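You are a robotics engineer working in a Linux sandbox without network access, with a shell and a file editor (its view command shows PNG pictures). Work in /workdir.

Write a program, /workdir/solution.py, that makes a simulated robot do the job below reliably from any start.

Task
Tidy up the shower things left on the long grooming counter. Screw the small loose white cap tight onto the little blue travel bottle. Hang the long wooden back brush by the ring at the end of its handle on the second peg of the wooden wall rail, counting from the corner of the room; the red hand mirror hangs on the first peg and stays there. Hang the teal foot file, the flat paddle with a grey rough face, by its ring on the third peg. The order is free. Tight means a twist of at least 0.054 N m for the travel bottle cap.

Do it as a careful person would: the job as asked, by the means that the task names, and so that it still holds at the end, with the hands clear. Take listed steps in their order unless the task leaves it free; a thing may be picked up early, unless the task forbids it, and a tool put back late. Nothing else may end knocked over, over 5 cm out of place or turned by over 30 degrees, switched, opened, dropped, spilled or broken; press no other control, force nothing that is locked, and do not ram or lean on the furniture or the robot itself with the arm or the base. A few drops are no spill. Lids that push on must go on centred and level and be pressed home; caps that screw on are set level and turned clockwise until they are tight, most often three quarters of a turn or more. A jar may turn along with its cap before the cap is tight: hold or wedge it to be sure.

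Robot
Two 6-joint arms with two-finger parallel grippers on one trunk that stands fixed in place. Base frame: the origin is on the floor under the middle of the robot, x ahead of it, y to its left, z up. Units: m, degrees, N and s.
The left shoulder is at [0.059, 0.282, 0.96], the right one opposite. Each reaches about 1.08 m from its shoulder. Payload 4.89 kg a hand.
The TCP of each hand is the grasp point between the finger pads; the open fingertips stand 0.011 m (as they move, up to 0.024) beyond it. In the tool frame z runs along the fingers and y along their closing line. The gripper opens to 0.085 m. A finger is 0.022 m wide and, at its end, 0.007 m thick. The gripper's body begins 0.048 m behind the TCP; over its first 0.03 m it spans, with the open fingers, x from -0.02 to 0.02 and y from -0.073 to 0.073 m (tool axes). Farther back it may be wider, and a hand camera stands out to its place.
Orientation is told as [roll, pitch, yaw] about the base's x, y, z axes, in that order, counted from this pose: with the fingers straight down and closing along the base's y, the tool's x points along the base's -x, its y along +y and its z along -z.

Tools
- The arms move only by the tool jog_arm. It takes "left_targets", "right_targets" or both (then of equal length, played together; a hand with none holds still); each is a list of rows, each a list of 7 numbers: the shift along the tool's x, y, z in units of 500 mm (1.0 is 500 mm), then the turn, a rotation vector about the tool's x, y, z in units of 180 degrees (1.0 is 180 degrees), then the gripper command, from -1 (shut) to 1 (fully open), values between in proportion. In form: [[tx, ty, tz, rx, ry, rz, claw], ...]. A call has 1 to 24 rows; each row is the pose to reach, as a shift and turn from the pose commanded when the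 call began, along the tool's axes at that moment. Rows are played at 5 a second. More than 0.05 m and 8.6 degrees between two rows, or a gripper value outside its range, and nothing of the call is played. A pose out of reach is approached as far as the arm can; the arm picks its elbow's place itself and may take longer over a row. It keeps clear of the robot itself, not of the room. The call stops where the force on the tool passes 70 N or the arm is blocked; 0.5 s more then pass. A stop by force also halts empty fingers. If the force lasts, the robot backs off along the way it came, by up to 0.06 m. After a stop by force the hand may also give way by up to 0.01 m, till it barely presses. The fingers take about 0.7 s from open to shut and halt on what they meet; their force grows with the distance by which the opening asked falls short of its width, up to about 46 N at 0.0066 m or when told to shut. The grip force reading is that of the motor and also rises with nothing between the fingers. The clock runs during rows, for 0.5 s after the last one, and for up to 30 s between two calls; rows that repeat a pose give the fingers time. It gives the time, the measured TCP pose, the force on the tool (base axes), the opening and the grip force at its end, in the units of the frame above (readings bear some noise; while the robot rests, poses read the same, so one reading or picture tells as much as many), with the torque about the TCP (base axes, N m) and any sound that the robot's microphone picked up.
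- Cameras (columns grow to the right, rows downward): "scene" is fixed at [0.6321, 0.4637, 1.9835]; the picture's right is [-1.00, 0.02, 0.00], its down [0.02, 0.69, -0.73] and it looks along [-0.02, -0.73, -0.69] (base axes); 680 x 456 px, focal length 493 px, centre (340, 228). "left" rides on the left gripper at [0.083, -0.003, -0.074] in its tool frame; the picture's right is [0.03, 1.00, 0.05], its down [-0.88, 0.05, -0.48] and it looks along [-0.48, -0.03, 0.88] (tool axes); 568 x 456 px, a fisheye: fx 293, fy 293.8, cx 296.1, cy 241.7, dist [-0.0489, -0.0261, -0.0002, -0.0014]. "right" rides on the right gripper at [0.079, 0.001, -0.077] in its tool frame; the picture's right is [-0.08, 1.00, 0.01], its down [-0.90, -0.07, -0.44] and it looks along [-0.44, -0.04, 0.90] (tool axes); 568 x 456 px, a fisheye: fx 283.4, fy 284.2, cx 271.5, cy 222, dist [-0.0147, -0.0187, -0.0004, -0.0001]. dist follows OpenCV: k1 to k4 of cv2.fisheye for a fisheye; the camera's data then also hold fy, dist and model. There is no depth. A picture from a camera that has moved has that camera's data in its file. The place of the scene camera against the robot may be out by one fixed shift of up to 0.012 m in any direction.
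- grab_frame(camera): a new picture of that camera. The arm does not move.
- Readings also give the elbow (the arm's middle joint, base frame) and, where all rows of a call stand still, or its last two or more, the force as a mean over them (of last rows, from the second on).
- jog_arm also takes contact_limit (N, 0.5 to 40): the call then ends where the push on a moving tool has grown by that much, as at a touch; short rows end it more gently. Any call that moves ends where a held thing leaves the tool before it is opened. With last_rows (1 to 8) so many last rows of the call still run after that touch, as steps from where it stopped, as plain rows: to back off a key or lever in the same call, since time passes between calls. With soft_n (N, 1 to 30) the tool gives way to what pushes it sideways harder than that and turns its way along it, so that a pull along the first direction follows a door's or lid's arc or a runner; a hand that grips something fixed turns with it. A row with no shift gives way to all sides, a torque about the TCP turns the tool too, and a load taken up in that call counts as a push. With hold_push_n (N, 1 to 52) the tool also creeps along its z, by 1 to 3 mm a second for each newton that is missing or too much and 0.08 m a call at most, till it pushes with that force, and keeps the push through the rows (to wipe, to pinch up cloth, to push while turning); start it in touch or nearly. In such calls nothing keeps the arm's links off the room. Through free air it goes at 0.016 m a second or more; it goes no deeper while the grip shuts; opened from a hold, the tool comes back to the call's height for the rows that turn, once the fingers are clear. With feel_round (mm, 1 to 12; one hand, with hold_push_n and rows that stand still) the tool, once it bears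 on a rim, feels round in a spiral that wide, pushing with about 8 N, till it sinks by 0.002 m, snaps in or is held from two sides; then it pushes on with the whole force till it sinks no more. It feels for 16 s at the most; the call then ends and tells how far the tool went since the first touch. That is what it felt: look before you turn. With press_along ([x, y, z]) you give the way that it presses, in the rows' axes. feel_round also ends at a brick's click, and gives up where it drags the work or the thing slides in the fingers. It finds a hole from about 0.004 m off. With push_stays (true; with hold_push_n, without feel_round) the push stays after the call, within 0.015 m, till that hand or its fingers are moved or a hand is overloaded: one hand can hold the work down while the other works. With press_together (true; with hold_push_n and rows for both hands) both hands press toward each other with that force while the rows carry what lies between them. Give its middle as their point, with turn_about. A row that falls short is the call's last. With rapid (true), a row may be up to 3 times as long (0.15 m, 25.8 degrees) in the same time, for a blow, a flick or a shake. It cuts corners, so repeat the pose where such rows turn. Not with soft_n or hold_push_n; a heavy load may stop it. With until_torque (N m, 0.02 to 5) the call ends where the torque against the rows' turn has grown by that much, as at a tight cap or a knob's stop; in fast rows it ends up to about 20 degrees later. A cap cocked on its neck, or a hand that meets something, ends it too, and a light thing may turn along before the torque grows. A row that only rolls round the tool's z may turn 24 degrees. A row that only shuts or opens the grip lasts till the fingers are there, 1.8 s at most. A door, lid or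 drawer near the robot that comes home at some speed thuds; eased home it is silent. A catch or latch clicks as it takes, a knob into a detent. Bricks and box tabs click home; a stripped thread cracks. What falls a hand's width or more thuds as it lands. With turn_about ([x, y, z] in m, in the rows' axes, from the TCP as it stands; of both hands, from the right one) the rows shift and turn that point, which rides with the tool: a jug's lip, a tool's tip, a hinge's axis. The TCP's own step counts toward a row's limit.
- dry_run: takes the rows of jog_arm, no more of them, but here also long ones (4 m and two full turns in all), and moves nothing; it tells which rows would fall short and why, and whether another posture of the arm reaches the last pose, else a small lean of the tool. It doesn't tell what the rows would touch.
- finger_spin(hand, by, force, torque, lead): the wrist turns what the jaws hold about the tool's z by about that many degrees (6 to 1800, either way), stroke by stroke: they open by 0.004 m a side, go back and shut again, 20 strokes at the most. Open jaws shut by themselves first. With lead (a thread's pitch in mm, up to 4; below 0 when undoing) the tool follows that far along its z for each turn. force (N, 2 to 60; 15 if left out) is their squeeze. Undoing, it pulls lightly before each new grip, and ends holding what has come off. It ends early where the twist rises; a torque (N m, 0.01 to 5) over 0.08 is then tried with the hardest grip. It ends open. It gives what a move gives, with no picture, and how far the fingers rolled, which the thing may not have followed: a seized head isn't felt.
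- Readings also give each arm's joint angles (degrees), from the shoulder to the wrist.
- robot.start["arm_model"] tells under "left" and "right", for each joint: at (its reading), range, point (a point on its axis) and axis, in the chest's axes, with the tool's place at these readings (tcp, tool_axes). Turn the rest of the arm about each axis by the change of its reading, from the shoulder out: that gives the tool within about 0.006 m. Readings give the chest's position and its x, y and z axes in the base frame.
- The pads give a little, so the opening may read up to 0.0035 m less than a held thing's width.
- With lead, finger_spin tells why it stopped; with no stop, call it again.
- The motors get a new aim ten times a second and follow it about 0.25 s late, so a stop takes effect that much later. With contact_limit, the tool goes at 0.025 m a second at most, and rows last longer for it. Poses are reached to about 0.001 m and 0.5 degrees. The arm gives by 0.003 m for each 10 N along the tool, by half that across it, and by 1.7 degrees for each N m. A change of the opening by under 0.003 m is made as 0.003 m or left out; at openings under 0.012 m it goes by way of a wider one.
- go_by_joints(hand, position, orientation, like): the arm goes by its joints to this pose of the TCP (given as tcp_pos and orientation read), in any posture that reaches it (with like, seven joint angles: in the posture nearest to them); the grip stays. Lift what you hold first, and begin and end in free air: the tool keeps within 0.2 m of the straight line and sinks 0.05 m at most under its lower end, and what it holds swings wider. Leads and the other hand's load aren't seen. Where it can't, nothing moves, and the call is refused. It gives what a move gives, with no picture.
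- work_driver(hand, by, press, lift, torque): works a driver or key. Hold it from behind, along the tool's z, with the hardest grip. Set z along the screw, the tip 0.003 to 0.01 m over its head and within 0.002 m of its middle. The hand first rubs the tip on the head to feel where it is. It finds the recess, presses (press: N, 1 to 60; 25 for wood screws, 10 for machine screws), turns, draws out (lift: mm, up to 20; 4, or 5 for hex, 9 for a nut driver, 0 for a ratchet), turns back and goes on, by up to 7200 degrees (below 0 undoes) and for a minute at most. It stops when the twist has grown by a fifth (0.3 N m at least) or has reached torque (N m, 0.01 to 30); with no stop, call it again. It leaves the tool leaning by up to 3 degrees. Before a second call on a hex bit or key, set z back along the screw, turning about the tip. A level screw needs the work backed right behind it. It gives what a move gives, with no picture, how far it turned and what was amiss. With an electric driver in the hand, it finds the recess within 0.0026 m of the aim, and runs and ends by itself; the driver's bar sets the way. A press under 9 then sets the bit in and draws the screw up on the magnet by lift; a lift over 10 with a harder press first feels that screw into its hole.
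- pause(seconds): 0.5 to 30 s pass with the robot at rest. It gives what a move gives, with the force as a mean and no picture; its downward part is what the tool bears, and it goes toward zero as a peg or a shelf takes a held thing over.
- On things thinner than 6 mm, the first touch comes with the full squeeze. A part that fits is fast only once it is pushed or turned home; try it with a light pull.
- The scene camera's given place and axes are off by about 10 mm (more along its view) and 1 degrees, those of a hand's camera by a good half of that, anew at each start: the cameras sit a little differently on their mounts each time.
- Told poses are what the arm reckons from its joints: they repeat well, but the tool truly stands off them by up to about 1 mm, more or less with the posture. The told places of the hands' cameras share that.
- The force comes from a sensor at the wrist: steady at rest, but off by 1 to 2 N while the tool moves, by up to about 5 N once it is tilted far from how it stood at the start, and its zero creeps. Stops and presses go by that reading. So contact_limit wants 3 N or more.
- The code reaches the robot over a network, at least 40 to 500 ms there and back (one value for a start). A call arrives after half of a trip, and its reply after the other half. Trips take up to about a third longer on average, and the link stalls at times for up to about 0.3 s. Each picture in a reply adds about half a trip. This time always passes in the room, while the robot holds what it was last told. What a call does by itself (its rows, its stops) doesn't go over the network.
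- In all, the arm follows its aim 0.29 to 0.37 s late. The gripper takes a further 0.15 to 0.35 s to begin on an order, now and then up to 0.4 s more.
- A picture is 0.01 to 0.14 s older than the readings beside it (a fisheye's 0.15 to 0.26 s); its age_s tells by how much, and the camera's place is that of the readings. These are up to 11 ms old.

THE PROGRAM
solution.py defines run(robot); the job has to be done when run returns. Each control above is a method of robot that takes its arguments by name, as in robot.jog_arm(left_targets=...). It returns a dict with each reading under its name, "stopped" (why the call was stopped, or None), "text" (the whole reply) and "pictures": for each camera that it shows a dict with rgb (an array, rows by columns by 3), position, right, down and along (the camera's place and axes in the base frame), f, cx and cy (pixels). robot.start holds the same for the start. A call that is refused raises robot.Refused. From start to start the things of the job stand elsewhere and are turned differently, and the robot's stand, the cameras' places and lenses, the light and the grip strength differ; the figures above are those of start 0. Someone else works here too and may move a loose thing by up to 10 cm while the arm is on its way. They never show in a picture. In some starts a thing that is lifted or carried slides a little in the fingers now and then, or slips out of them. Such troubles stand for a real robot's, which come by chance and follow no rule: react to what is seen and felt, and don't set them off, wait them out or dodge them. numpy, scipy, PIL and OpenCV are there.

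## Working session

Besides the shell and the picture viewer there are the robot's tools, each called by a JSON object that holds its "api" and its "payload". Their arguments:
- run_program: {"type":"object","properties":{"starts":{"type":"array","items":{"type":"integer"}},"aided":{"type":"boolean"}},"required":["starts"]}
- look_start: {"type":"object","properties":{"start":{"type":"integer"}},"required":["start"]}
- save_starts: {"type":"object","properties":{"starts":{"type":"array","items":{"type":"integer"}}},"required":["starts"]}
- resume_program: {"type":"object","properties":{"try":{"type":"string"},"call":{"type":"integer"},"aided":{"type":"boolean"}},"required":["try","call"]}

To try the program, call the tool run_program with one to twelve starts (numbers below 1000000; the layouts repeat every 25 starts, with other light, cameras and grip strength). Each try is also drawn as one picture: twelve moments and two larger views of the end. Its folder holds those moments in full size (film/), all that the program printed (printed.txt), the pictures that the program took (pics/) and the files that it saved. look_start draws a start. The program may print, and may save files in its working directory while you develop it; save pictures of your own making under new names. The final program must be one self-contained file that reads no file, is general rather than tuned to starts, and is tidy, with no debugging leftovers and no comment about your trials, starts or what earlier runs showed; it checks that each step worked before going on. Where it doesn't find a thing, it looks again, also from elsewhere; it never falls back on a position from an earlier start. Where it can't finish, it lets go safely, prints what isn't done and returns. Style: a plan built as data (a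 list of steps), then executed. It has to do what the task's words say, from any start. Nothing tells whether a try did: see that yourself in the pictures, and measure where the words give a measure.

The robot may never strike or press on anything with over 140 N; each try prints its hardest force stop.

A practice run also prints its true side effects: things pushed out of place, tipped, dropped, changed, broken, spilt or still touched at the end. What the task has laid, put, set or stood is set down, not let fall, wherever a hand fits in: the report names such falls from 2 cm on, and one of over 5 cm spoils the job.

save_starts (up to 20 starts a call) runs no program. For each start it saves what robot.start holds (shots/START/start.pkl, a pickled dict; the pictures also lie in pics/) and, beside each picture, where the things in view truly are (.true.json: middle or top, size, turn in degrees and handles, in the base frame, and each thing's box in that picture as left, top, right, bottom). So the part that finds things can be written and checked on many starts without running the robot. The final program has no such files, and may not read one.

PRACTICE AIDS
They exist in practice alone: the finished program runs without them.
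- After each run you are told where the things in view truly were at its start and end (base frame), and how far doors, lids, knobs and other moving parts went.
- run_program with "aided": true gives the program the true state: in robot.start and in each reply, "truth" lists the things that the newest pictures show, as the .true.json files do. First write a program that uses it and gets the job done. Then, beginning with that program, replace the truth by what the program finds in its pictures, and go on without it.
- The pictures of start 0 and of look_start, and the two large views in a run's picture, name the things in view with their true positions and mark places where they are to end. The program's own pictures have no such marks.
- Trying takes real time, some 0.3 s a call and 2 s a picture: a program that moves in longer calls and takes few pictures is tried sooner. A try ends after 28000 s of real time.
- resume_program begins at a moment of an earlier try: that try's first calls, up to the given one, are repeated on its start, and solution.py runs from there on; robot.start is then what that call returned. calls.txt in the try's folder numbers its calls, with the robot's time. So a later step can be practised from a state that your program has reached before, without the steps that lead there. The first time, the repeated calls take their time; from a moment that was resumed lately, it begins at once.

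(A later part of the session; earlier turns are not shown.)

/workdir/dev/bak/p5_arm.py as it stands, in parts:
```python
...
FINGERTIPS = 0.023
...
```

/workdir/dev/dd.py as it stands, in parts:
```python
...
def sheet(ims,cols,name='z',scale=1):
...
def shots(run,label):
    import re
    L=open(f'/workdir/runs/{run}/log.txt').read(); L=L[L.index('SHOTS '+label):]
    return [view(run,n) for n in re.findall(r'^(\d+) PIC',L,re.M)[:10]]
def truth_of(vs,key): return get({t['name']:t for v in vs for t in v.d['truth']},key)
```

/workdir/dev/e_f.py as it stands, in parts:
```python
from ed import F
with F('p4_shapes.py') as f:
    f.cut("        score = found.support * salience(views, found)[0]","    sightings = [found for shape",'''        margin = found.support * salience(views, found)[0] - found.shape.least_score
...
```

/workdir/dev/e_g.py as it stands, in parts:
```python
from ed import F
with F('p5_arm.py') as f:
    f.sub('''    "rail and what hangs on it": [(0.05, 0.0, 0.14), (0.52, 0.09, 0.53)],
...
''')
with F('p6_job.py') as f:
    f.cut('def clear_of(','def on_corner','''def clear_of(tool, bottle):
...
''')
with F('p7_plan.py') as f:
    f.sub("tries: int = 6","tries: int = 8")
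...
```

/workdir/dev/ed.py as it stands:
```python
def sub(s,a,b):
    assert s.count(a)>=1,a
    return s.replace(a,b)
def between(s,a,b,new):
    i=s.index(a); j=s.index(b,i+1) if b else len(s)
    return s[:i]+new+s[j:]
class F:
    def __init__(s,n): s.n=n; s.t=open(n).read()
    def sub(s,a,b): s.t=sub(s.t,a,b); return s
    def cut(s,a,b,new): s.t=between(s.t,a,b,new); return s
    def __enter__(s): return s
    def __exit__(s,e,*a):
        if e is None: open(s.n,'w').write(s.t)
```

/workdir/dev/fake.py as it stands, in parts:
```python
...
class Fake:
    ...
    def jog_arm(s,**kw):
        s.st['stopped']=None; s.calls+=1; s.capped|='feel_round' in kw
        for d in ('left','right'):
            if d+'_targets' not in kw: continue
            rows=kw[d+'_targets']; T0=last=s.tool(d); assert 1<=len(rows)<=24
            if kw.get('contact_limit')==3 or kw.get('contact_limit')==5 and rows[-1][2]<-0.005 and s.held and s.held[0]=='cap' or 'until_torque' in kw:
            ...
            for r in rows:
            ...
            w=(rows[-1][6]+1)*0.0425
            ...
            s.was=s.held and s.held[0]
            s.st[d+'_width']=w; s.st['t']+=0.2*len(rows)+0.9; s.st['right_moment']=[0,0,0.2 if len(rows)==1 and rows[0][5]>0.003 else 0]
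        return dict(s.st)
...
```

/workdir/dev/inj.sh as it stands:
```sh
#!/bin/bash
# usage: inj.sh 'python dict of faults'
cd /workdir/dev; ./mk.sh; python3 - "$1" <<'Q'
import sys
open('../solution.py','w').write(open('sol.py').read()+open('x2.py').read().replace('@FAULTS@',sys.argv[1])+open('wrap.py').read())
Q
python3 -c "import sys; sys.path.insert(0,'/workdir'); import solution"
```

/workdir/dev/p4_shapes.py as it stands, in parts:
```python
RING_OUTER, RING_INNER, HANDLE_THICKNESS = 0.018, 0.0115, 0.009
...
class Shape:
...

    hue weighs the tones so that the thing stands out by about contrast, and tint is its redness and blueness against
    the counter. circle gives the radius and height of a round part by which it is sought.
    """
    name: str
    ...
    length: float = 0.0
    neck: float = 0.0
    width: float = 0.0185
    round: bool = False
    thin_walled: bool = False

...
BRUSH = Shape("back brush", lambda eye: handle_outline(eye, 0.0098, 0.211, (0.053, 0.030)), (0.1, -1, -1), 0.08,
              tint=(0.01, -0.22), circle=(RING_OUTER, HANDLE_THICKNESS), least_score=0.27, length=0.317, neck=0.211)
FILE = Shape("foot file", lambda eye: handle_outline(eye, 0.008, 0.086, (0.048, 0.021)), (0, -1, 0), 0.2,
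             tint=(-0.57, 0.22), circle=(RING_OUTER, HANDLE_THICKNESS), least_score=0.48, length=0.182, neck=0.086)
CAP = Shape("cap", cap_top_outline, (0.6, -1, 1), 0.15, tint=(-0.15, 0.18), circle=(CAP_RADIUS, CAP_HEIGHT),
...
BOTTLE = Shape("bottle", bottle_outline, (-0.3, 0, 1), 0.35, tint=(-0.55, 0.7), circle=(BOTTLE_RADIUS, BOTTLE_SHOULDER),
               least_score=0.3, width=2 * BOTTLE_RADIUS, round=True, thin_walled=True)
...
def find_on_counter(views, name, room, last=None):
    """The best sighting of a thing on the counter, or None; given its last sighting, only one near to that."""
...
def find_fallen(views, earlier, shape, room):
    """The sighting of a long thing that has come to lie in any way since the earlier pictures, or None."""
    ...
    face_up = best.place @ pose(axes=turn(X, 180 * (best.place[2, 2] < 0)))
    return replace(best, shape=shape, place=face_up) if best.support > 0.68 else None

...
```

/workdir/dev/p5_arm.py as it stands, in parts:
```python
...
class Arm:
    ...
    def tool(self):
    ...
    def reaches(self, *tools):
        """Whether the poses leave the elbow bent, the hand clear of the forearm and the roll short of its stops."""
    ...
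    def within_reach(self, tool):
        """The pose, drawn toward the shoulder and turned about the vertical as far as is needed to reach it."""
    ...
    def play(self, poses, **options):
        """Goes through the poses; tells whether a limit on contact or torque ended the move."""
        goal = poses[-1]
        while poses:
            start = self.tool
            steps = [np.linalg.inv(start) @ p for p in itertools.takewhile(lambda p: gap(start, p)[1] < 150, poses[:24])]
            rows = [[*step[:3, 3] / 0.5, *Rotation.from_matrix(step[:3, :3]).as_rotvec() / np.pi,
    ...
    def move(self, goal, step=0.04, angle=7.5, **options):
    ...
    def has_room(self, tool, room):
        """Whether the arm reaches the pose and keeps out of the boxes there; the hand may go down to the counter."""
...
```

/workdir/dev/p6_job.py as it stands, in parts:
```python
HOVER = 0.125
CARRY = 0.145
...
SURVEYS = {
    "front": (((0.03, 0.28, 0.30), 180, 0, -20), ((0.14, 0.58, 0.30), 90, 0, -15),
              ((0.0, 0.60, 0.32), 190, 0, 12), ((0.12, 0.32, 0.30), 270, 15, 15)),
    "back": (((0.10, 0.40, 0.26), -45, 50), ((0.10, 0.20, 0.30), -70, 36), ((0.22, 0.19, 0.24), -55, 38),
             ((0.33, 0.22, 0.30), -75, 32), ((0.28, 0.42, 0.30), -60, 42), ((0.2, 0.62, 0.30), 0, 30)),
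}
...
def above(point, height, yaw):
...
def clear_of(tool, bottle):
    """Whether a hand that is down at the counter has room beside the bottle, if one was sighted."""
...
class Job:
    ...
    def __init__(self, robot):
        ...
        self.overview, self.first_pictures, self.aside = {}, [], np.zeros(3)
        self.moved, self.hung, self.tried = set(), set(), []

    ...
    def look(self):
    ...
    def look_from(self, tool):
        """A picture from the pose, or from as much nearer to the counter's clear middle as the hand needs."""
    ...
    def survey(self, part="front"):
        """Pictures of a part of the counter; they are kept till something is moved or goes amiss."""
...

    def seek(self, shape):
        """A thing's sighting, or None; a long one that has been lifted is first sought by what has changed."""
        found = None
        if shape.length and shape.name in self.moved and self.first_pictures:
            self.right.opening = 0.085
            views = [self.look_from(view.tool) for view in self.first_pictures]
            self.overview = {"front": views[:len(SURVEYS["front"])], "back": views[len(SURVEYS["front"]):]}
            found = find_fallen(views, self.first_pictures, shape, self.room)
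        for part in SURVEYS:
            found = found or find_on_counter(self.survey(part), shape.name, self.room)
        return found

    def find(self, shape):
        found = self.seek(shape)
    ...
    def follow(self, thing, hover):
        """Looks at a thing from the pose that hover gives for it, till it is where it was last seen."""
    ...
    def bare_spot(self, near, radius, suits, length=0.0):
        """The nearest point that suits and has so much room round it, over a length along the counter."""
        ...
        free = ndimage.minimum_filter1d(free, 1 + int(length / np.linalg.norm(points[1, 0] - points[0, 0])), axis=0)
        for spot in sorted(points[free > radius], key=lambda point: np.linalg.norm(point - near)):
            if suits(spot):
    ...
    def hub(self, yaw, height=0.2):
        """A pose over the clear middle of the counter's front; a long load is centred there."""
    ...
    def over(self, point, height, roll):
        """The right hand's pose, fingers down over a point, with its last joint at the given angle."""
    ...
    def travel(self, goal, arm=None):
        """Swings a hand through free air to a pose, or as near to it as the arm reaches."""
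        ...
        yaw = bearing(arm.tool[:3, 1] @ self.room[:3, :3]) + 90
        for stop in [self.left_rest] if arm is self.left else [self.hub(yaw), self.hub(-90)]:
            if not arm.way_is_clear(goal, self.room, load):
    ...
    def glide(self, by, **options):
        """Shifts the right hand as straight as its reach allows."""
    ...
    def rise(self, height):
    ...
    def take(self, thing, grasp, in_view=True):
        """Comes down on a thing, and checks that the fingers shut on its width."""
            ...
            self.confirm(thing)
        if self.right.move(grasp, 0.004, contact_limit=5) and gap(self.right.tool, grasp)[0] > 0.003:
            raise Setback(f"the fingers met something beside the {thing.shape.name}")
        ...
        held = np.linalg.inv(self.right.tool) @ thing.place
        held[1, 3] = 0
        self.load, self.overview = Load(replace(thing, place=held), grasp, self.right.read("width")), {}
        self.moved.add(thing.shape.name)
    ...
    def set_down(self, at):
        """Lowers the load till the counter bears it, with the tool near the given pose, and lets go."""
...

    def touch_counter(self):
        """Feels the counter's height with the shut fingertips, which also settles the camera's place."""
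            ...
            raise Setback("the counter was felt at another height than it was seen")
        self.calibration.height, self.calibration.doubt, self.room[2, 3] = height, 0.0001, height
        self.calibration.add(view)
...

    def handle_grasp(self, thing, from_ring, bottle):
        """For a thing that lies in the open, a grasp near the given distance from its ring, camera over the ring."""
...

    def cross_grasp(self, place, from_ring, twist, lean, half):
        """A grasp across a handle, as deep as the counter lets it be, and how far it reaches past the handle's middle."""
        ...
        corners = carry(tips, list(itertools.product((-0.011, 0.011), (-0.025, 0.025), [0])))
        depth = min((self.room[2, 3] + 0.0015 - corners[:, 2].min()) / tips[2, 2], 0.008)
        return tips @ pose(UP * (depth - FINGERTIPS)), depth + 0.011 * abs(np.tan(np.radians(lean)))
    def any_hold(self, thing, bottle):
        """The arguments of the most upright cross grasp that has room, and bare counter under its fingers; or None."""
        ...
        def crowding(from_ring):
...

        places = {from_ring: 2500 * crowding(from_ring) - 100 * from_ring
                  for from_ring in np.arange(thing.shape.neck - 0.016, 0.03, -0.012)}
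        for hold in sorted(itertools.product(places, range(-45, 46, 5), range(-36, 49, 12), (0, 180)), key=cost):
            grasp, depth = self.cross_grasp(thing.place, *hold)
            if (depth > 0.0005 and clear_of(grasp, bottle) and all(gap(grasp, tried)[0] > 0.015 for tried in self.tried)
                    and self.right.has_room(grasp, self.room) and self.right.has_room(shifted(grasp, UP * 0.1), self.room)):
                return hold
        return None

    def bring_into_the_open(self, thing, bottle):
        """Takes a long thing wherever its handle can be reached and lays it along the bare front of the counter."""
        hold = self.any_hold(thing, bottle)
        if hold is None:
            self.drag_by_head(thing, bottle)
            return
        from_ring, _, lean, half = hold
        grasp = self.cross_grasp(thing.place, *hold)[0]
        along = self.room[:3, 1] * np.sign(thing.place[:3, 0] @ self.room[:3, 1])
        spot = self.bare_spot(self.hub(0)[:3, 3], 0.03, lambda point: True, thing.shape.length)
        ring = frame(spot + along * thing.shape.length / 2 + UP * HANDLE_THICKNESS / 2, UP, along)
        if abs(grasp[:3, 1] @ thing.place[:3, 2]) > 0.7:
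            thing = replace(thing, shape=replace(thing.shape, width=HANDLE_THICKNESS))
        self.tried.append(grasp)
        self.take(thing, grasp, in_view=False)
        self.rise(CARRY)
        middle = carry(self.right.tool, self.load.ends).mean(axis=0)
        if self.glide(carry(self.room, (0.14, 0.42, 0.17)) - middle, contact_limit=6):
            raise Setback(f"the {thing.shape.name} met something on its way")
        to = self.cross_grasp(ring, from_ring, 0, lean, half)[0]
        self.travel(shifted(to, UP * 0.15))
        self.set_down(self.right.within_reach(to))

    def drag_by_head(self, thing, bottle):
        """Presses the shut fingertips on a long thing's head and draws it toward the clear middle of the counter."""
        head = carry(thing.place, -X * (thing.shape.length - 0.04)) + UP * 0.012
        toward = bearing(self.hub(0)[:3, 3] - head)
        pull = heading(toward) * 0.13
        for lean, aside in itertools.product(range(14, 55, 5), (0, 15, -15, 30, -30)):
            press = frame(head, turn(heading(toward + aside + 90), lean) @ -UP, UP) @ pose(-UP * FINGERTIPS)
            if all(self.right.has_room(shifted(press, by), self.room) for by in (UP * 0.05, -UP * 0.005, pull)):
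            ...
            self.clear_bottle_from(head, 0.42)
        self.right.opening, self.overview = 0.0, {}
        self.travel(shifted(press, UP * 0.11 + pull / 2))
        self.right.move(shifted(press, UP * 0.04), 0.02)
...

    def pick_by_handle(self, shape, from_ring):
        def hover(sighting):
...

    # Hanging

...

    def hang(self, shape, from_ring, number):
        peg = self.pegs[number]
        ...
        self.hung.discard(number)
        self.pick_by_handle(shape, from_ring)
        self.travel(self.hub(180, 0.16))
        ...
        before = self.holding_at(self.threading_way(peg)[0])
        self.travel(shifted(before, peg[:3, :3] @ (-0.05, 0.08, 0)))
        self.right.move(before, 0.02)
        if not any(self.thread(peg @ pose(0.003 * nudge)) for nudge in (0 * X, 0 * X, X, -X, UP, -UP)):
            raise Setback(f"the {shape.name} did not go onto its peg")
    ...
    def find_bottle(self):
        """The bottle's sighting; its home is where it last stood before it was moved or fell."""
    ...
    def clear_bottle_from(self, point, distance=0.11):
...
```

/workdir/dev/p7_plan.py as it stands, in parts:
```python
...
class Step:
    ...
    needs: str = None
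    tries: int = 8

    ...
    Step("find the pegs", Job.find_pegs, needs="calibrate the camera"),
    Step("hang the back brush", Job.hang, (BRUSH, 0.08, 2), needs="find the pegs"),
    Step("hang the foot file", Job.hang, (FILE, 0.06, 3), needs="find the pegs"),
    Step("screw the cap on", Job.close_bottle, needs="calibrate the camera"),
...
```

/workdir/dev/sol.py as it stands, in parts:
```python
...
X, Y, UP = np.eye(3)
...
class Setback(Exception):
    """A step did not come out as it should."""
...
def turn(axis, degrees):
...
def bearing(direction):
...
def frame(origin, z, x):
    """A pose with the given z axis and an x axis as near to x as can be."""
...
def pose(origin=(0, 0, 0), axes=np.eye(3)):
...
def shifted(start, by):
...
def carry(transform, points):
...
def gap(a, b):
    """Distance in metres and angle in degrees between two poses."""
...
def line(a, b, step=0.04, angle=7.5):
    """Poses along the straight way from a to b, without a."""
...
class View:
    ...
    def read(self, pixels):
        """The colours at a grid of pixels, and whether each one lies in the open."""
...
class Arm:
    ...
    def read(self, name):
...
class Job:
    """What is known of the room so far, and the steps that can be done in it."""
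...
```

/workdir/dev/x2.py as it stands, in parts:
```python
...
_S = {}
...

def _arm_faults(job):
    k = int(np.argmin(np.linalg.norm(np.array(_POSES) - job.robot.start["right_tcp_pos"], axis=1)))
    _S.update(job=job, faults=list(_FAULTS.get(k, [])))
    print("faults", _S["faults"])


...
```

```bash
cd /workdir/dev && cat > e_h.py <<'E'
from ed import F
with F('p4_shapes.py') as f:
    f.sub("if best.support > 0.68 else None","if best.support > 0.6 else None")
with F('p5_arm.py') as f:
    f.sub('''        goal = poses[-1]
        while poses:
''','''        goal = poses[-1]
        poses = [between for leg in zip([self.tool] + poses, poses) for between in line(*leg, 0.045, 8.2)]
        while poses:
''')
with F('p6_job.py') as f:
    f.cut("    def seek(self, shape):","    def find(self, shape):",'''    def seek(self, shape):
        """A thing's sighting, or None; a long one that may have fallen is also sought by what has changed."""
        found = find_on_counter(self.survey(), shape.name, self.room)
        if shape.length and shape.name in self.moved and self.first_pictures and not (found and found.support > 0.8):
            views = [self.look_from(view.tool) for view in self.first_pictures]
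            self.overview["back"] = views[len(SURVEYS["front"]):]
            found = find_fallen(views, self.first_pictures, shape, self.room) or found
        return found or find_on_counter(self.survey("back"), shape.name, self.room)

''')
    f.sub("for spot in sorted(points[free > radius], key","for spot in sorted(points[free > min(radius, 0.7 * free.max())], key")
    f.sub("[self.hub(yaw), self.hub(-90)]:","[self.hub(yaw), self.hub(-90, 0.24), self.hub(-90, 0.3)]:")
    f.sub("gap(self.right.tool, grasp)[0] > 0.003:","gap(self.right.tool, grasp)[0] > 0.0045:")
    f.sub('''        held[1, 3] = 0
''','''        slope = np.degrees(np.arctan2(held[2, 0], held[0, 0]))
        held = pose(held[:3, 3] * (1, 0, 1), turn(Y, -slope) @ turn(X, 180))
''')
    f.cut("    def touch_counter(self):","        self.calibration.height, self.calibration.doubt",'''    def feel_height(self, spot):
        self.right.move(self.over(spot, FINGERTIPS + 0.035, 0), 0.02)
        if (not self.right.move(self.over(spot, FINGERTIPS + 0.008, 0), 0.004, contact_limit=4)
                and not self.right.move(self.over(spot, FINGERTIPS - 0.012, 0), 0.001, contact_limit=3)):
            raise Setback("the counter was not felt")
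        height = self.right.tool[2, 3] - FINGERTIPS
        self.rise(FINGERTIPS + 0.035)
        return height

    def touch_counter(self):
        """Feels the counter's height at two places with the shut fingertips, which also settles the camera's place."""
        bottle = self.find_bottle().point
        spot = self.bare_spot(self.hub(0)[:3, 3], 0.055, lambda point: np.linalg.norm(point - bottle) > 0.13)
        self.right.opening = 0.0
        view = self.look_from(self.over(spot, CARRY, 0))
        heights = [self.feel_height(spot + self.room[:3, 0] * by) for by in (0.025, -0.025)]
        height = np.mean(heights)
        self.rise(CARRY)
        if np.ptp(heights) > 0.002 or abs(height - self.room[2, 3]) > 0.01:
            raise Setback("the counter was felt at another height than it was seen")
''')
    f.cut("    def handle_grasp(","    def cross_grasp(",'''    def handle_grasp(self, thing, bottle):
        """For a long thing that lies in the open, a grasp to hang it by, down to the counter; else None."""
        from_ring = thing.shape.grasp
        inward, _, height = carry(np.linalg.inv(self.room) @ thing.place, -X * from_ring)
        if inward > 0.265 or height > 0.018 or abs(thing.place[2, 0]) > 0.12:
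            return None
        for twist, more in itertools.product((0, 5, -5), (0, -0.01, 0.012, -0.02)):
            spot = carry(thing.place, -X * (from_ring + more))
            tips = above(spot, self.room[2, 3] - spot[2] + 0.0003 * (1 + abs(twist)), bearing(thing.place[:3, 0]))
            grasp = tips @ pose(axes=turn(X, twist)) @ pose(-UP * FINGERTIPS)
            if (self.right.reaches(grasp, shifted(grasp, UP * 0.035)) and self.right.has_room(grasp, self.room)
                    and clear_of(grasp, bottle)):
                return grasp
        return None

''')
    f.cut("        places = {from_ring: 2500","    def drag_by_head",'''        places = {from_ring: 2500 * crowding(from_ring) - 100 * from_ring
                  for from_ring in np.arange(thing.shape.neck - 0.016, 0.03, -0.012)
                  if all(np.linalg.norm(carry(thing.place, -X * from_ring) - point) > 0.007 for point in self.blocked)}
        for hold in sorted(itertools.product(places, range(-45, 46, 5), range(-36, 49, 12), (0, 180)), key=cost):
            grasp, depth = self.cross_grasp(thing.place, *hold)
            if (depth > 0.0005 and clear_of(grasp, bottle)
                    and all(self.right.has_room(shifted(grasp, UP * by), self.room) for by in (0, 0.1))):
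                return hold
        return None

    def bring_into_the_open(self, thing, bottle):
        """Takes a long thing wherever its handle can be reached and lays it along the bare front of the counter."""
        def laid_at(spot):
            along = self.room[:3, 1] * np.sign(thing.place[:3, 0] @ self.room[:3, 1])
            ring = spot + along * thing.shape.length / 2 + UP * HANDLE_THICKNESS / 2
            return replace(thing, place=frame(ring, UP, along))

        hold = self.any_hold(thing, bottle)
        if hold is None:
            self.drag_by_head(thing, bottle)
            return
        from_ring, _, lean, half = hold
        grasp = self.cross_grasp(thing.place, *hold)[0]
        laid = laid_at(self.bare_spot(self.hub(0)[:3, 3], 0.032, length=thing.shape.length,
                                      suits=lambda spot: self.handle_grasp(laid_at(spot), None) is not None))
        if abs(grasp[:3, 1] @ thing.place[:3, 2]) > 0.7:
            thing = replace(thing, shape=replace(thing.shape, width=HANDLE_THICKNESS))
        self.blocked.append(carry(thing.place, -X * from_ring))
        self.take(thing, grasp, in_view=False)
        self.blocked.clear()
        self.rise(CARRY)
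        middle = carry(self.right.tool, self.load.ends).mean(axis=0)
        if self.glide(carry(self.room, (0.14, 0.42, 0.15)) - middle, contact_limit=6):
            raise Setback(f"the {thing.shape.name} met something on its way")
        to = self.cross_grasp(laid.place, from_ring, 0, lean, half)[0]
        self.travel(shifted(to, UP * 0.13))
        self.set_down(self.right.within_reach(to))

''')
    f.sub("/ tips[2, 2], 0.008)","/ tips[2, 2], 0.007)")
    f.sub("self.moved, self.hung, self.tried =","self.moved, self.hung, self.blocked =")
    f.sub("        self.right.opening, self.overview = 0.0, {}\n","        self.right.opening, self.overview = 0.0, {}\n")
    f.sub('''        head = carry(thing.place, -X * (thing.shape.length - 0.04)) + UP * 0.012
''','''        self.blocked.clear()
        head = carry(thing.place, -X * (thing.shape.length - 0.04)) + UP * 0.012
''')
    f.cut("    def pick_by_handle","    # Hanging",'''    def pick_by_handle(self, shape):
        def hover(sighting):
            return above(carry(sighting.place, -X * (shape.grasp + 0.02)), HOVER, bearing(sighting.place[:3, 0]))

        for _ in range(5):
            thing, bottle = self.find(shape), find_on_counter(self.survey(), BOTTLE.name, self.room)
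            if self.handle_grasp(thing, None) is not None:
                thing = self.follow(thing, hover)
                bottle = bottle and (find_on_counter([self.look()], BOTTLE.name, self.room, bottle) or bottle)
            grasp = self.handle_grasp(thing, bottle)
            if grasp is not None:
                self.take(thing, grasp)
                self.rise(CARRY)
                return
            if self.handle_grasp(thing, None) is not None:
                self.clear_bottle_from(hover(thing)[:3, 3])
            self.bring_into_the_open(thing, bottle)
        raise Setback(f"the {shape.name} cannot be reached")

''')
    f.sub("def hang(self, shape, from_ring, number):","def hang(self, shape, number):")
    f.sub("self.pick_by_handle(shape, from_ring)","self.pick_by_handle(shape)")
    f.sub('''        self.travel(shifted(before, peg[:3, :3] @ (-0.05, 0.08, 0)))
        self.right.move(before, 0.02)
''','''        to_front = carry(np.linalg.inv(peg), self.hub(-90)[:3, 3])[0]
        self.travel(shifted(before, peg[:3, :3] @ (to_front + 0.02, 0.09, 0)))
        self.right.move(before, 0.03)
''')
with F('p4_shapes.py') as f:
    f.sub("    neck: float = 0.0\n","    neck: float = 0.0\n    grasp: float = 0.0\n")
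    f.sub("length=0.317, neck=0.211)","length=0.317, neck=0.211,\n              grasp=0.08)")
    f.sub("length=0.182, neck=0.086)","length=0.182, neck=0.086,\n             grasp=0.06)")
    f.sub('''the counter. circle gives the radius and height of a round part by which it is sought.
''','''the counter. circle gives the radius and height of a round part by which it is sought. A long thing's length, its
    neck and the place to grasp it are counted from the middle of its ring.
''')
with F('p7_plan.py') as f:
    f.sub("(BRUSH, 0.08, 2)","(BRUSH, 2)"); f.sub("(FILE, 0.06, 3)","(FILE, 3)"); f.sub("tries: int = 8","tries: int = 16")
E
python3 e_h.py && ./mk.sh && python3 fake.py | cut -c1-200 && python3 t34.py | cut -c1-200 | grep -v "'1(.*All done"
```

```text
0 t 363 101 q5 151 apart 0.18 [-0.024, 0.055, -0.005, 0.031, 0.061, 0.108, 0.067] ['0(27.0, 8.0, 0.0) turn 5', '1(27.0, 8.0, 0.0) turn 5', 'All done.']
1 t 373 108 q5 150 apart 0.18 [0.049, 0.082, 0.005, 0.015, 0.059, 0.09, 0.213] ['0(33.0, 8.0, 0.0) turn 5', '1(33.0, 8.0, 0.0) turn 5', 'All done.']
2 t 369 101 q5 150 apart 0.18 [0.076, 0.118, 0.038, 0.057, 0.072, 0.09, 0.213] ['0(18.0, 8.0, 0.0) turn 4', '1(15.0, 8.0, 0.0) turn 6', 'All done.']
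3 t 471 134 q5 150 apart 0.18 [-0.024, 0.078, 0.003, 0.019, 0.058, 0.119, 0.078] ['0(31.5, 8.0, 0.0) turn 5', '1(31.5, 8.0, 0.0) turn 5', 'carry 0.066', 'All done.']
4 t 474 137 q5 150 apart 0.18 [-0.024, 0.06, -0.005, 0.023, 0.059, 0.09, 0.109] ['0(30.0, 8.0, 0.0) turn 5', '1(30.0, 8.0, 0.0) turn 5', 'carry 0.060', 'All done.']
5 t 371 103 q5 151 apart 0.18 [0.059, 0.071, 0.005, 0.012, 0.077, 0.152, 0.207] ['0(34.5, 8.0, 8.0) turn 13', '1(30.0, 8.0, 0.0) turn 5', 'All done.']
6 t 3540 1748 q5 150 apart 0.18 [0.026, 0.046, 0.002, 0.019, 0.059, 0.09, 0.211] ['0(31.5, 8.0, 0.0) turn 5', '1(31.5, 8.0, 0.0) turn 5', 'screw the cap on: the cap did not get tight', 'screw the cap 
7 t 357 99 q5 151 apart 0.18 [-0.024, 0.056, -0.005, 0.028, 0.062, 0.09, 0.049] ['0(28.5, 8.0, 0.0) turn 5', '1(27.0, 8.0, 0.0) turn 5', 'All done.']
8 t 364 103 q5 151 apart 0.18 [0.073, 0.074, 0.006, 0.009, 0.066, 0.152, 0.148] ['0(33.0, 8.0, 8.0) turn 13', '1(33.0, 8.0, 0.0) turn 5', 'All done.']
9 t 368 104 q5 150 apart 0.18 [0.02, 0.075, 0.003, 0.019, 0.06, 0.09, 0.191] ['0(31.5, 8.0, 0.0) turn 5', '1(31.5, 8.0, 0.0) turn 5', 'All done.']
10 t 363 101 q5 151 apart 0.18 [-0.022, 0.057, -0.004, 0.028, 0.062, 0.09, 0.087] ['0(28.5, 8.0, 0.0) turn 5', '1(27.0, 8.0, 0.0) turn 5', 'All done.']
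11 t 379 112 q5 150 apart 0.18 [-0.024, 0.074, 0.005, 0.011, 0.058, 0.087, 0.049] ['0(34.5, 8.0, 0.0) turn 5', '1(34.5, 8.0, 0.0) turn 5', 'All done.']
12 t 370 106 q5 150 apart 0.18 [0.05, 0.066, 0.002, 0.018, 0.086, 0.162, 0.174] ['0(39.0, 12.0, 0.0) turn 8', '1(28.5, 8.0, 0.0) turn 5', 'All done.']
13 t 365 102 q5 151 apart 0.18 [-0.024, 0.067, 0.013, 0.034, 0.093, 0.124, 0.031] ['0(30.0, 12.0, 0.0) turn 7', '1(21.0, 8.0, 0.0) turn 4', 'All done.']
27 brush q5 150 [0.116, 0.113, 0.046, 0.054, 0.071, 0.09, 0.221] ['0(19.5, 8.0, 0.0) turn 4', 'All done.']
32 brush q5 150 [0.117, 0.053, -0.001, 0.026, 0.062, 0.09, 0.222] ['0(30.0, 8.0, 0.0) turn 5', 'All done.']
34 brush q5 150 [0.105, 0.016, 0.005, 0.019, 0.06, 0.09, 0.221] ['hold None 1s', 'dragged', '2(31.5, 8.0, 0.0) turn 5', 'All done.']
35 file q5 151 [0.118, 0.055, 0.012, 0.05, 0.104, 0.075, 0.222] ['0(28.5, 8.0, 0.0) turn 5', 'All done.']
38 brush q5 149 [0.109, 0.063, 0.02, 0.028, 0.074, 0.113, 0.222] ['0(28.5, 8.0, 0.0) turn 6', 'All done.']
```

```bash
cd /workdir/dev && sed -i 's/len(rows)==1 and rows\[0\]\[5\]>0.003/len(rows)<=2 and rows[-1][5]>0.003/' fake.py && python3 - <<'E'
from ed import F
with F('x2.py') as f:
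    f.sub("def _arm_faults(job):",'''_any_hold = Job.any_hold
def _no_hold(job, *a):
    if ("drag",) in _S["faults"]:
        _S["faults"].remove(("drag",)); print("dragging"); return None
    return _any_hold(job, *a)
Job.any_hold = _no_hold


def _arm_faults(job):''')
    f.sub('    print("faults", _S["faults"])\n','')
E
./inj.sh '{0:[("back brush","n<0.25 and z>0.3")],1:[("back brush","n<0.2 and z>0.3"),("drag",)],2:[("foot file","n<0.2 and z>0.3"),("drag",)],6:[("foot file","n<0.14 and z>0.3"),("drag",)],7:[("foot file","n<0.14 and z>0.3")],10:[("back brush","n<0.3 and z>0.28")],11:[("back brush","n<0.17 and z>0.3"),("drag",)],12:[("back brush","n<0.22 and z>0.3")]}'
```

```text
(no output)
```

{"api": "run_program", "payload": {"starts": [0,26,2,31,7,35,36,37], "aided": true}}

```text
start 0: the program ran to its end; ended at 654 s after 296 calls; force stops 0; side effects: none; picture: runs/025_start0/film.png
truly, at the start (base frame, m): travel shampoo bottle middle [0.861, -0.082, 0.898], turned 27.0 degrees; back brush middle [0.866, -0.389, 0.87], turned -89.0 degrees; second peg top [0.962, -0.682, 1.342], turned 176.0 degrees; pumice foot file middle [0.697, -0.367, 0.862], turned -105.0 degrees; third peg top [0.853, -0.674, 1.342], turned 176.0 degrees
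truly, at the end (base frame, m): travel shampoo bottle middle [0.862, -0.082, 0.898], turned 25.0 degrees; back brush middle [0.962, -0.678, 1.181], turned -86.0 degrees; second peg top [0.962, -0.682, 1.342], turned 176.0 degrees; pumice foot file middle [0.854, -0.673, 1.248], turned -4.0 degrees; third peg top [0.853, -0.674, 1.342], turned 176.0 degrees; hand mirror middle [1.072, -0.691, 1.244], turned 142.0 degrees; curling iron clamp middle [0.945, -0.529, 0.896], turned to -0.0 degrees (shut 0.0, open 22.0); curling iron middle [0.944, -0.542, 0.873], turned -94.0 degrees
truly, parts that move: curling iron clamp turns from 0 (shut) to 22 (open) degrees: -0 at the start, -0 to -0 on the way, -0 at the end; curling iron switch slides from 0 (shut) to 12 (open) mm: 0 at the start, 0 to 0 on the way, 0 at the end; battery tester test button slides from 0 (shut) to 3 (open) mm: -0 at the start, -0 to -0 on the way, -0 at the end; right counter top drawer slides from 0 (shut) to 504 (open) mm: 0 at the start, 0 to 0 on the way, 0 at the end; nail lamp start button slides from 0 (shut) to 3 (open) mm: -0 at the start, -0 to -0 on the way, -0 at the end; electric toothbrush power button slides from 0 (shut) to 3 (open) mm: -0 at the start, -0 to -0 on the way, -0 at the end; sensor soap dispenser lid turns from 0 (shut) to 100 (open) degrees: -0 at the start, -0 to -0 on the way, -0 at the end
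hang the back brush: INJECTED drop at 0.19 0.25 0.34
All done.

start 26: the program ran to its end; ended at 372 s after 210 calls; force stops 0; side effects: none; picture: runs/025_start26/film.png
truly, at the start (base frame, m): travel shampoo bottle middle [0.618, -0.284, 0.908], turned 146.0 degrees; back brush middle [0.807, -0.26, 0.88], turned -90.0 degrees; second peg top [0.934, -0.544, 1.352], turned 179.0 degrees; pumice foot file middle [0.708, -0.304, 0.872], turned -78.0 degrees; third peg top [0.824, -0.542, 1.352], turned 179.0 degrees
truly, at the end (base frame, m): travel shampoo bottle middle [0.619, -0.286, 0.908], turned 144.0 degrees; back brush middle [0.934, -0.534, 1.191], turned -4.0 degrees; second peg top [0.934, -0.544, 1.352], turned 179.0 degrees; pumice foot file middle [0.823, -0.54, 1.258], turned 160.0 degrees; third peg top [0.824, -0.542, 1.352], turned 179.0 degrees; hand mirror middle [1.044, -0.547, 1.254], turned 145.0 degrees; travel bottle cap middle [0.619, -0.286, 0.946], turned 117.0 degrees; curling iron clamp middle [0.908, -0.393, 0.906], turned to -0.0 degrees (shut 0.0, open 22.0); curling iron middle [0.907, -0.405, 0.884], turned -91.0 degrees; rechargeable battery middle [0.971, -0.335, 0.893], turned -133.0 degrees; rechargeable battery middle [0.968, -0.289, 0.893], turned -111.0 degrees
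truly, parts that move: curling iron clamp turns from 0 (shut) to 22 (open) degrees: -0 at the start, -0 to -0 on the way, -0 at the end; right counter top drawer slides from 0 (shut) to 504 (open) mm: 81.1 at the start, 81.1 to 81.1 on the way, 81.1 at the end; curling iron switch slides from 0 (shut) to 12 (open) mm: 0 at the start, 0 to 0 on the way, 0 at the end; battery tester test button slides from 0 (shut) to 3 (open) mm: -0 at the start, -0 to -0 on the way, -0 at the end; nail lamp start button slides from 0 (shut) to 3 (open) mm: -0 at the start, -0 to -0 on the way, -0 at the end; electric toothbrush power button slides from 0 (shut) to 3 (open) mm: -0 at the start, -0 to -0 on the way, -0 at the end
All done.

start 2: the program ran to its end; ended at 821 s after 452 calls; force stops 0; side effects: none; picture: runs/025_start2/film.png
truly, at the start (base frame, m): travel shampoo bottle middle [0.409, -0.428, 0.908], turned 112.0 degrees; back brush middle [0.399, -0.705, 0.88], turned -143.0 degrees; second peg top [0.321, -0.991, 1.351], turned 140.0 degrees; pumice foot file middle [0.321, -0.645, 0.872], turned -143.0 degrees; third peg top [0.236, -0.921, 1.351], turned 140.0 degrees
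truly, at the end (base frame, m): travel shampoo bottle middle [0.409, -0.428, 0.908], turned 111.0 degrees; back brush middle [0.328, -0.983, 1.191], turned -137.0 degrees; second peg top [0.321, -0.991, 1.351], turned 140.0 degrees; pumice foot file middle [0.236, -0.923, 1.258], turned -70.0 degrees; third peg top [0.236, -0.921, 1.351], turned 140.0 degrees; hand mirror middle [0.405, -1.062, 1.254], turned 106.0 degrees; curling iron clamp middle [0.395, -0.857, 0.906], turned to -0.0 degrees (shut 0.0, open 22.0); curling iron middle [0.387, -0.866, 0.883], turned -130.0 degrees
truly, parts that move: curling iron clamp turns from 0 (shut) to 22 (open) degrees: -0 at the start, -0 to -0 on the way, -0 at the end; curling iron switch slides from 0 (shut) to 12 (open) mm: 0 at the start, 0 to 0 on the way, 0 at the end; right counter top drawer slides from 0 (shut) to 504 (open) mm: 0 at the start, 0 to 0 on the way, 0 at the end; battery tester test button slides from 0 (shut) to 3 (open) mm: -0 at the start, -0 to -0 on the way, -0 at the end; nail lamp start button slides from 0 (shut) to 3 (open) mm: -0 at the start, -0 to -0 on the way, -0 at the end; electric toothbrush power button slides from 0 (shut) to 3 (open) mm: -0 at the start, -0 to -0 on the way, -0 at the end; sensor soap dispenser lid turns from 0 (shut) to 100 (open) degrees: -0 at the start, -0 to -0 on the way, -0 at the end
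hang the back brush: stopped in row 5 (right hand): the held thing left the tool; the commanded pose is now the measured one
hang the foot file: stopped in row 7 (right hand): the held thing left the tool; the commanded pose is now the measured one
hang the foot file: stopped in row 7 (right hand): the held thing left the tool; the commanded pose is now the measured one
hang the foot file: INJECTED drop at 0.15 0.20 0.43
hang the foot file: the ring of the foot file is not to be seen in the hand
hang the foot file: stopped in row 7 (right hand): the held thing left the tool; the commanded pose is now the measured one
hang the foot file: stopped in row 11 (right hand): the held thing left the tool; the commanded pose is now the measured one
All done.

start 31: the program ran to its end; ended at 665 s after 332 calls; force stops 0; side effects: none; picture: runs/025_start31/film.png
truly, at the start (base frame, m): travel shampoo bottle middle [0.602, -0.308, 0.892], turned 85.0 degrees; back brush middle [0.764, -0.351, 0.864], turned -98.0 degrees; second peg top [0.858, -0.627, 1.335], turned 174.0 degrees; pumice foot file middle [0.667, -0.369, 0.856], turned -84.0 degrees; third peg top [0.749, -0.616, 1.335], turned 174.0 degrees
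truly, at the end (base frame, m): travel shampoo bottle middle [0.601, -0.309, 0.892], turned 82.0 degrees; back brush middle [0.86, -0.616, 1.175], turned -59.0 degrees; second peg top [0.858, -0.627, 1.335], turned 174.0 degrees; pumice foot file middle [0.751, -0.614, 1.242], turned 0.0 degrees; third peg top [0.749, -0.616, 1.335], turned 174.0 degrees; hand mirror middle [0.968, -0.638, 1.238], turned 140.0 degrees; travel bottle cap middle [0.601, -0.309, 0.929], turned 108.0 degrees; curling iron clamp middle [0.845, -0.474, 0.89], turned to -0.0 degrees (shut 0.0, open 22.0); curling iron middle [0.843, -0.486, 0.867], turned -96.0 degrees
truly, parts that move: curling iron clamp turns from 0 (shut) to 22 (open) degrees: -0 at the start, -0 to -0 on the way, -0 at the end; nail lamp start button slides from 0 (shut) to 3 (open) mm: -0 at the start, -0 to -0 on the way, -0 at the end; curling iron switch slides from 0 (shut) to 12 (open) mm: 0 at the start, 0 to 0 on the way, 0 at the end; right counter top drawer slides from 0 (shut) to 504 (open) mm: 0 at the start, 0 to 0 on the way, 0 at the end; battery tester test button slides from 0 (shut) to 3 (open) mm: -0 at the start, -0 to -0 on the way, -0 at the end; electric toothbrush power button slides from 0 (shut) to 3 (open) mm: -0 at the start, -0 to -0 on the way, -0 at the end; sensor soap dispenser lid turns from 0 (shut) to 100 (open) degrees: -0 at the start, -0 to -0 on the way, -0 at the end
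hang the back brush: INJECTED drop at 0.15 0.25 0.37
All done.

start 7: the program ran to its end; ended at 961 s after 566 calls; force stops 0; side effects: none; picture: runs/025_start7/film.png
truly, at the start (base frame, m): travel shampoo bottle middle [0.755, -0.017, 0.893], turned -165.0 degrees; back brush middle [0.747, -0.328, 0.865], turned -90.0 degrees; second peg top [0.879, -0.611, 1.337], turned 179.0 degrees; pumice foot file middle [0.608, -0.346, 0.857], turned 88.0 degrees; third peg top [0.769, -0.609, 1.337], turned 179.0 degrees
truly, at the end (base frame, m): travel shampoo bottle middle [0.755, -0.018, 0.893], turned -167.0 degrees; back brush middle [0.88, -0.607, 1.176], turned -61.0 degrees; second peg top [0.879, -0.611, 1.337], turned 179.0 degrees; pumice foot file middle [0.77, -0.607, 1.243], turned -1.0 degrees; third peg top [0.769, -0.609, 1.337], turned 179.0 degrees; hand mirror middle [0.989, -0.614, 1.239], turned 145.0 degrees; curling iron clamp middle [0.854, -0.459, 0.891], turned to -0.0 degrees (shut 0.0, open 22.0); curling iron middle [0.853, -0.472, 0.868], turned -94.0 degrees
truly, parts that move: curling iron clamp turns from 0 (shut) to 22 (open) degrees: -0 at the start, -0 to -0 on the way, -0 at the end; nail lamp start button slides from 0 (shut) to 3 (open) mm: -0 at the start, -0 to -0 on the way, -0 at the end; curling iron switch slides from 0 (shut) to 12 (open) mm: 0 at the start, 0 to 0 on the way, 0 at the end; right counter top drawer slides from 0 (shut) to 504 (open) mm: 0 at the start, 0 to 0 on the way, 0 at the end; battery tester test button slides from 0 (shut) to 3 (open) mm: -0 at the start, -0 to -0 on the way, -0 at the end; electric toothbrush power button slides from 0 (shut) to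 3 (open) mm: -0 at the start, -0 to -0 on the way, -0 at the end; sensor soap dispenser lid turns from 0 (shut) to 100 (open) degrees: -0 at the start, -0 to -0 on the way, -0 at the end
hang the back brush: stopped in row 5 (right hand): the held thing left the tool; the commanded pose is now the measured one
hang the foot file: stopped in row 5 (right hand): the held thing left the tool; the commanded pose is now the measured one
hang the foot file: stopped in row 7 (right hand): the held thing left the tool; the commanded pose is now the measured one
hang the foot file: stopped in row 5 (right hand): the held thing left the tool; the commanded pose is now the measured one
hang the foot file: stopped in row 5 (right hand): the held thing left the tool; the commanded pose is now the measured one
All done.

start 35: the program ran to its end; ended at 691 s after 334 calls; force stops 0; side effects: none; picture: runs/025_start35/film.png
truly, at the start (base frame, m): travel shampoo bottle middle [0.679, -0.207, 0.905], turned 104.0 degrees; back brush middle [0.729, -0.401, 0.877], turned -84.0 degrees; second peg top [0.826, -0.679, 1.348], turned 174.0 degrees; pumice foot file middle [0.606, -0.348, 0.869], turned -111.0 degrees; third peg top [0.716, -0.667, 1.348], turned 174.0 degrees
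truly, at the end (base frame, m): travel shampoo bottle middle [0.679, -0.207, 0.905], turned 96.0 degrees; back brush middle [0.83, -0.653, 1.188], turned -9.0 degrees; second peg top [0.826, -0.679, 1.348], turned 174.0 degrees; pumice foot file middle [0.717, -0.666, 1.255], turned -6.0 degrees; third peg top [0.716, -0.667, 1.348], turned 174.0 degrees; hand mirror middle [0.935, -0.691, 1.251], turned 140.0 degrees; curling iron clamp middle [0.813, -0.526, 0.903], turned to -0.0 degrees (shut 0.0, open 22.0); curling iron switch middle [0.801, -0.636, 0.898], slid to 0.0 (shut 0.0, open 0.012); curling iron middle [0.812, -0.538, 0.88], turned -96.0 degrees; travel bottle cap middle [0.679, -0.207, 0.943], turned 126.0 degrees
truly, parts that move: curling iron clamp turns from 0 (shut) to 22 (open) degrees: -0 at the start, -0 to -0 on the way, -0 at the end; battery tester test button slides from 0 (shut) to 3 (open) mm: -0 at the start, -0 to -0 on the way, -0 at the end; curling iron switch slides from 0 (shut) to 12 (open) mm: 0 at the start, 0 to 0 on the way, 0 at the end; counter right door turns from 0 (shut) to 95 (open) degrees: 0 at the start, 0 to 0 on the way, 0 at the end; right counter top drawer slides from 0 (shut) to 504 (open) mm: 0 at the start, 0 to 0 on the way, 0 at the end; nail lamp start button slides from 0 (shut) to 3 (open) mm: -0 at the start, -0 to -0 on the way, -0 at the end; electric toothbrush power button slides from 0 (shut) to 3 (open) mm: -0 at the start, -0 to -0 on the way, -0 at the end; sensor soap dispenser lid turns from 0 (shut) to 100 (open) degrees: -0 at the start, -0 to -0 on the way, -0 at the end
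hang the back brush: INJECTED drop at 0.21 0.17 0.41
All done.

start 36: the program ran to its end; ended at 425 s after 213 calls; force stops 0; side effects: none; picture: runs/025_start36/film.png
truly, at the start (base frame, m): travel shampoo bottle middle [0.852, -0.189, 0.907], turned -3.0 degrees; back brush middle [0.743, -0.314, 0.879], turned -103.0 degrees; second peg top [0.84, -0.602, 1.35], turned 173.0 degrees; pumice foot file middle [0.564, -0.354, 0.871], turned -104.0 degrees; third peg top [0.731, -0.588, 1.35], turned 173.0 degrees
truly, at the end (base frame, m): travel shampoo bottle middle [0.852, -0.189, 0.907], turned -1.0 degrees; back brush middle [0.843, -0.588, 1.189], turned -39.0 degrees; second peg top [0.84, -0.602, 1.35], turned 173.0 degrees; pumice foot file middle [0.731, -0.59, 1.256], turned 173.0 degrees; third peg top [0.731, -0.588, 1.35], turned 173.0 degrees; hand mirror middle [0.95, -0.615, 1.252], turned 139.0 degrees; curling iron clamp middle [0.83, -0.448, 0.905], turned to -0.0 degrees (shut 0.0, open 22.0); curling iron middle [0.828, -0.461, 0.882], turned -97.0 degrees; travel bottle cap middle [0.852, -0.189, 0.944], turned 116.0 degrees
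truly, parts that move: curling iron clamp turns from 0 (shut) to 22 (open) degrees: -0 at the start, -0 to -0 on the way, -0 at the end; curling iron switch slides from 0 (shut) to 12 (open) mm: 0 at the start, 0 to 0 on the way, 0 at the end; right counter top drawer slides from 0 (shut) to 504 (open) mm: 0 at the start, 0 to 0 on the way, 0 at the end; battery tester test button slides from 0 (shut) to 3 (open) mm: -0 at the start, -0 to -0 on the way, -0 at the end; nail lamp start button slides from 0 (shut) to 3 (open) mm: -0 at the start, -0 to -0 on the way, -0 at the end; electric toothbrush power button slides from 0 (shut) to 3 (open) mm: -0 at the start, -0 to -0 on the way, -0 at the end
All done.

start 37: the program ran to its end; ended at 553 s after 301 calls; force stops 0; side effects: none; picture: runs/025_start37/film.png
truly, at the start (base frame, m): travel shampoo bottle middle [0.719, 0.08, 0.893], turned -80.0 degrees; back brush middle [0.888, -0.229, 0.865], turned -94.0 degrees; second peg top [1.043, -0.494, 1.336], turned -175.0 degrees; pumice foot file middle [0.774, -0.291, 0.857], turned -110.0 degrees; third peg top [0.934, -0.504, 1.336], turned -175.0 degrees
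truly, at the end (base frame, m): travel shampoo bottle middle [0.72, 0.08, 0.893], turned -79.0 degrees; back brush middle [1.043, -0.481, 1.176], turned -63.0 degrees; second peg top [1.043, -0.494, 1.336], turned -175.0 degrees; pumice foot file middle [0.934, -0.497, 1.244], turned 78.0 degrees; third peg top [0.934, -0.504, 1.336], turned -175.0 degrees; hand mirror middle [1.153, -0.485, 1.239], turned 151.0 degrees; curling iron clamp middle [1.001, -0.346, 0.891], turned to -0.0 degrees (shut 0.0, open 22.0); curling iron middle [1.002, -0.359, 0.868], turned -85.0 degrees
truly, parts that move: curling iron clamp turns from 0 (shut) to 22 (open) degrees: -0 at the start, -0 to -0 on the way, -0 at the end; nail lamp start button slides from 0 (shut) to 3 (open) mm: -0 at the start, -0 to -0 on the way, -0 at the end; curling iron switch slides from 0 (shut) to 12 (open) mm: 0 at the start, 0 to 0 on the way, 0 at the end; right counter top drawer slides from 0 (shut) to 504 (open) mm: 0 at the start, 0 to 0 on the way, 0 at the end; battery tester test button slides from 0 (shut) to 3 (open) mm: -0 at the start, -0 to -0 on the way, -0 at the end; electric toothbrush power button slides from 0 (shut) to 3 (open) mm: -0 at the start, -0 to -0 on the way, -0 at the end; sensor soap dispenser lid turns from 0 (shut) to 100 (open) degrees: -0 at the start, -0 to -0 on the way, -0 at the end; counter right door turns from 0 (shut) to 95 (open) degrees: 8 at the start, 8 to 8 on the way, 8 at the end
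hang the foot file: stopped in row 8 (right hand): the held thing left the tool; the commanded pose is now the measured one
hang the foot file: INJECTED drop at 0.21 0.13 0.43
recover: stopped in row 1 (right hand): the held thing left the tool; the commanded pose is now the measured one
hang the foot file: stopped in row 5 (right hand): the held thing left the tool; the commanded pose is now the measured one
All done.
```

```bash
cd /workdir/dev; python3 t36.py 025; grep -B12 "ring of the foot" ../runs/025_start2/log.txt | grep -v "TRUE.*\(bottle\|cap\)" | sed 's/ F \[[^]]*\] Mz [-0-9.]*//' | cut -c1-150; python3 - <<'E'
import glob,re
from dd import *
last=None
for p in sorted(glob.glob('/workdir/runs/025_start7/p*.pkl')):
    d=pickle.load(open(p,'rb')); t=[x for x in d['truth'] if x['name']=='curling iron']
    if t and t[0]['centre']!=last: last=t[0]['centre']; print(p[-8:],d['who'],last,t[0]['yaw'])
L=open('/workdir/runs/025_start2/log.txt').read(); n=re.findall(r'^(\d+) PIC',L[:L.index('ring of the foot')],re.M)[-2:]
sheet([view('025_start2',k).rgb for k in n],2,scale=0.9); print(n)
E
```

```text
025 0:BBBFc  2:B*BF!F!FFF!F!Fc  7:B!BF*F!F!F*Fc  26:BFc  31:BBBFc  35:BBFoco  36:BFc  37:BF*F*F*Fc
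      TRUE foot file [418.0, -540.0, 1007.0] (-40.0, 0) in hand [-22.2, -0.2, 21.0]
265 462.5 hang>travel r  [404.5, -570.4, 1067.8] q6 -93.8 w 0.0168 64.3 
      TRUE foot file [419.0, -554.0, 1046.0] (49.0, 3) in hand [-22.0, -0.3, 21.7]
267 PIC hang>measure_ring
   = best_fit foot file [365.3, -615.9, 1050.6] yaw -130.4 size 1.003 support 0.86 in hand [60.0, 0.1, 17.5] 0.0s
268 468.0 hang>travel r  [284.1, -737.0, 1294.2] q6 -167.8 w 0.0168 32.3 
      TRUE foot file [286.0, -759.0, 1237.0] (13.0, 87) in hand [-55.9, -0.6, 25.1]
269 469.5 hang r  [283.1, -851.6, 1294.1] q6 -166.7 w 0.0168 63.5 
      TRUE foot file [281.0, -873.0, 1238.0] (0.0, 87) in hand [-54.9, -0.5, 24.3]
      TRUE foot file [281.0, -873.0, 1237.0] (1.0, 87) in hand [-55.4, -0.2, 24.2]
271 PIC hang>thread>measure_ring
   = best_fit foot file [268.7, -868.9, 1348.3] yaw -144.2 size 1.003 support 0.59 in hand [56.5, 0.2, 17.6] 3.5s
!!!! hang the foot file: the ring of the foot file is not to be seen in the hand
p011.pkl calibrate>survey [0.854, -0.472, 0.868] -91.0
p377.pkl find>seek>survey [0.853, -0.472, 0.868] -94.0
['267', '271']
```

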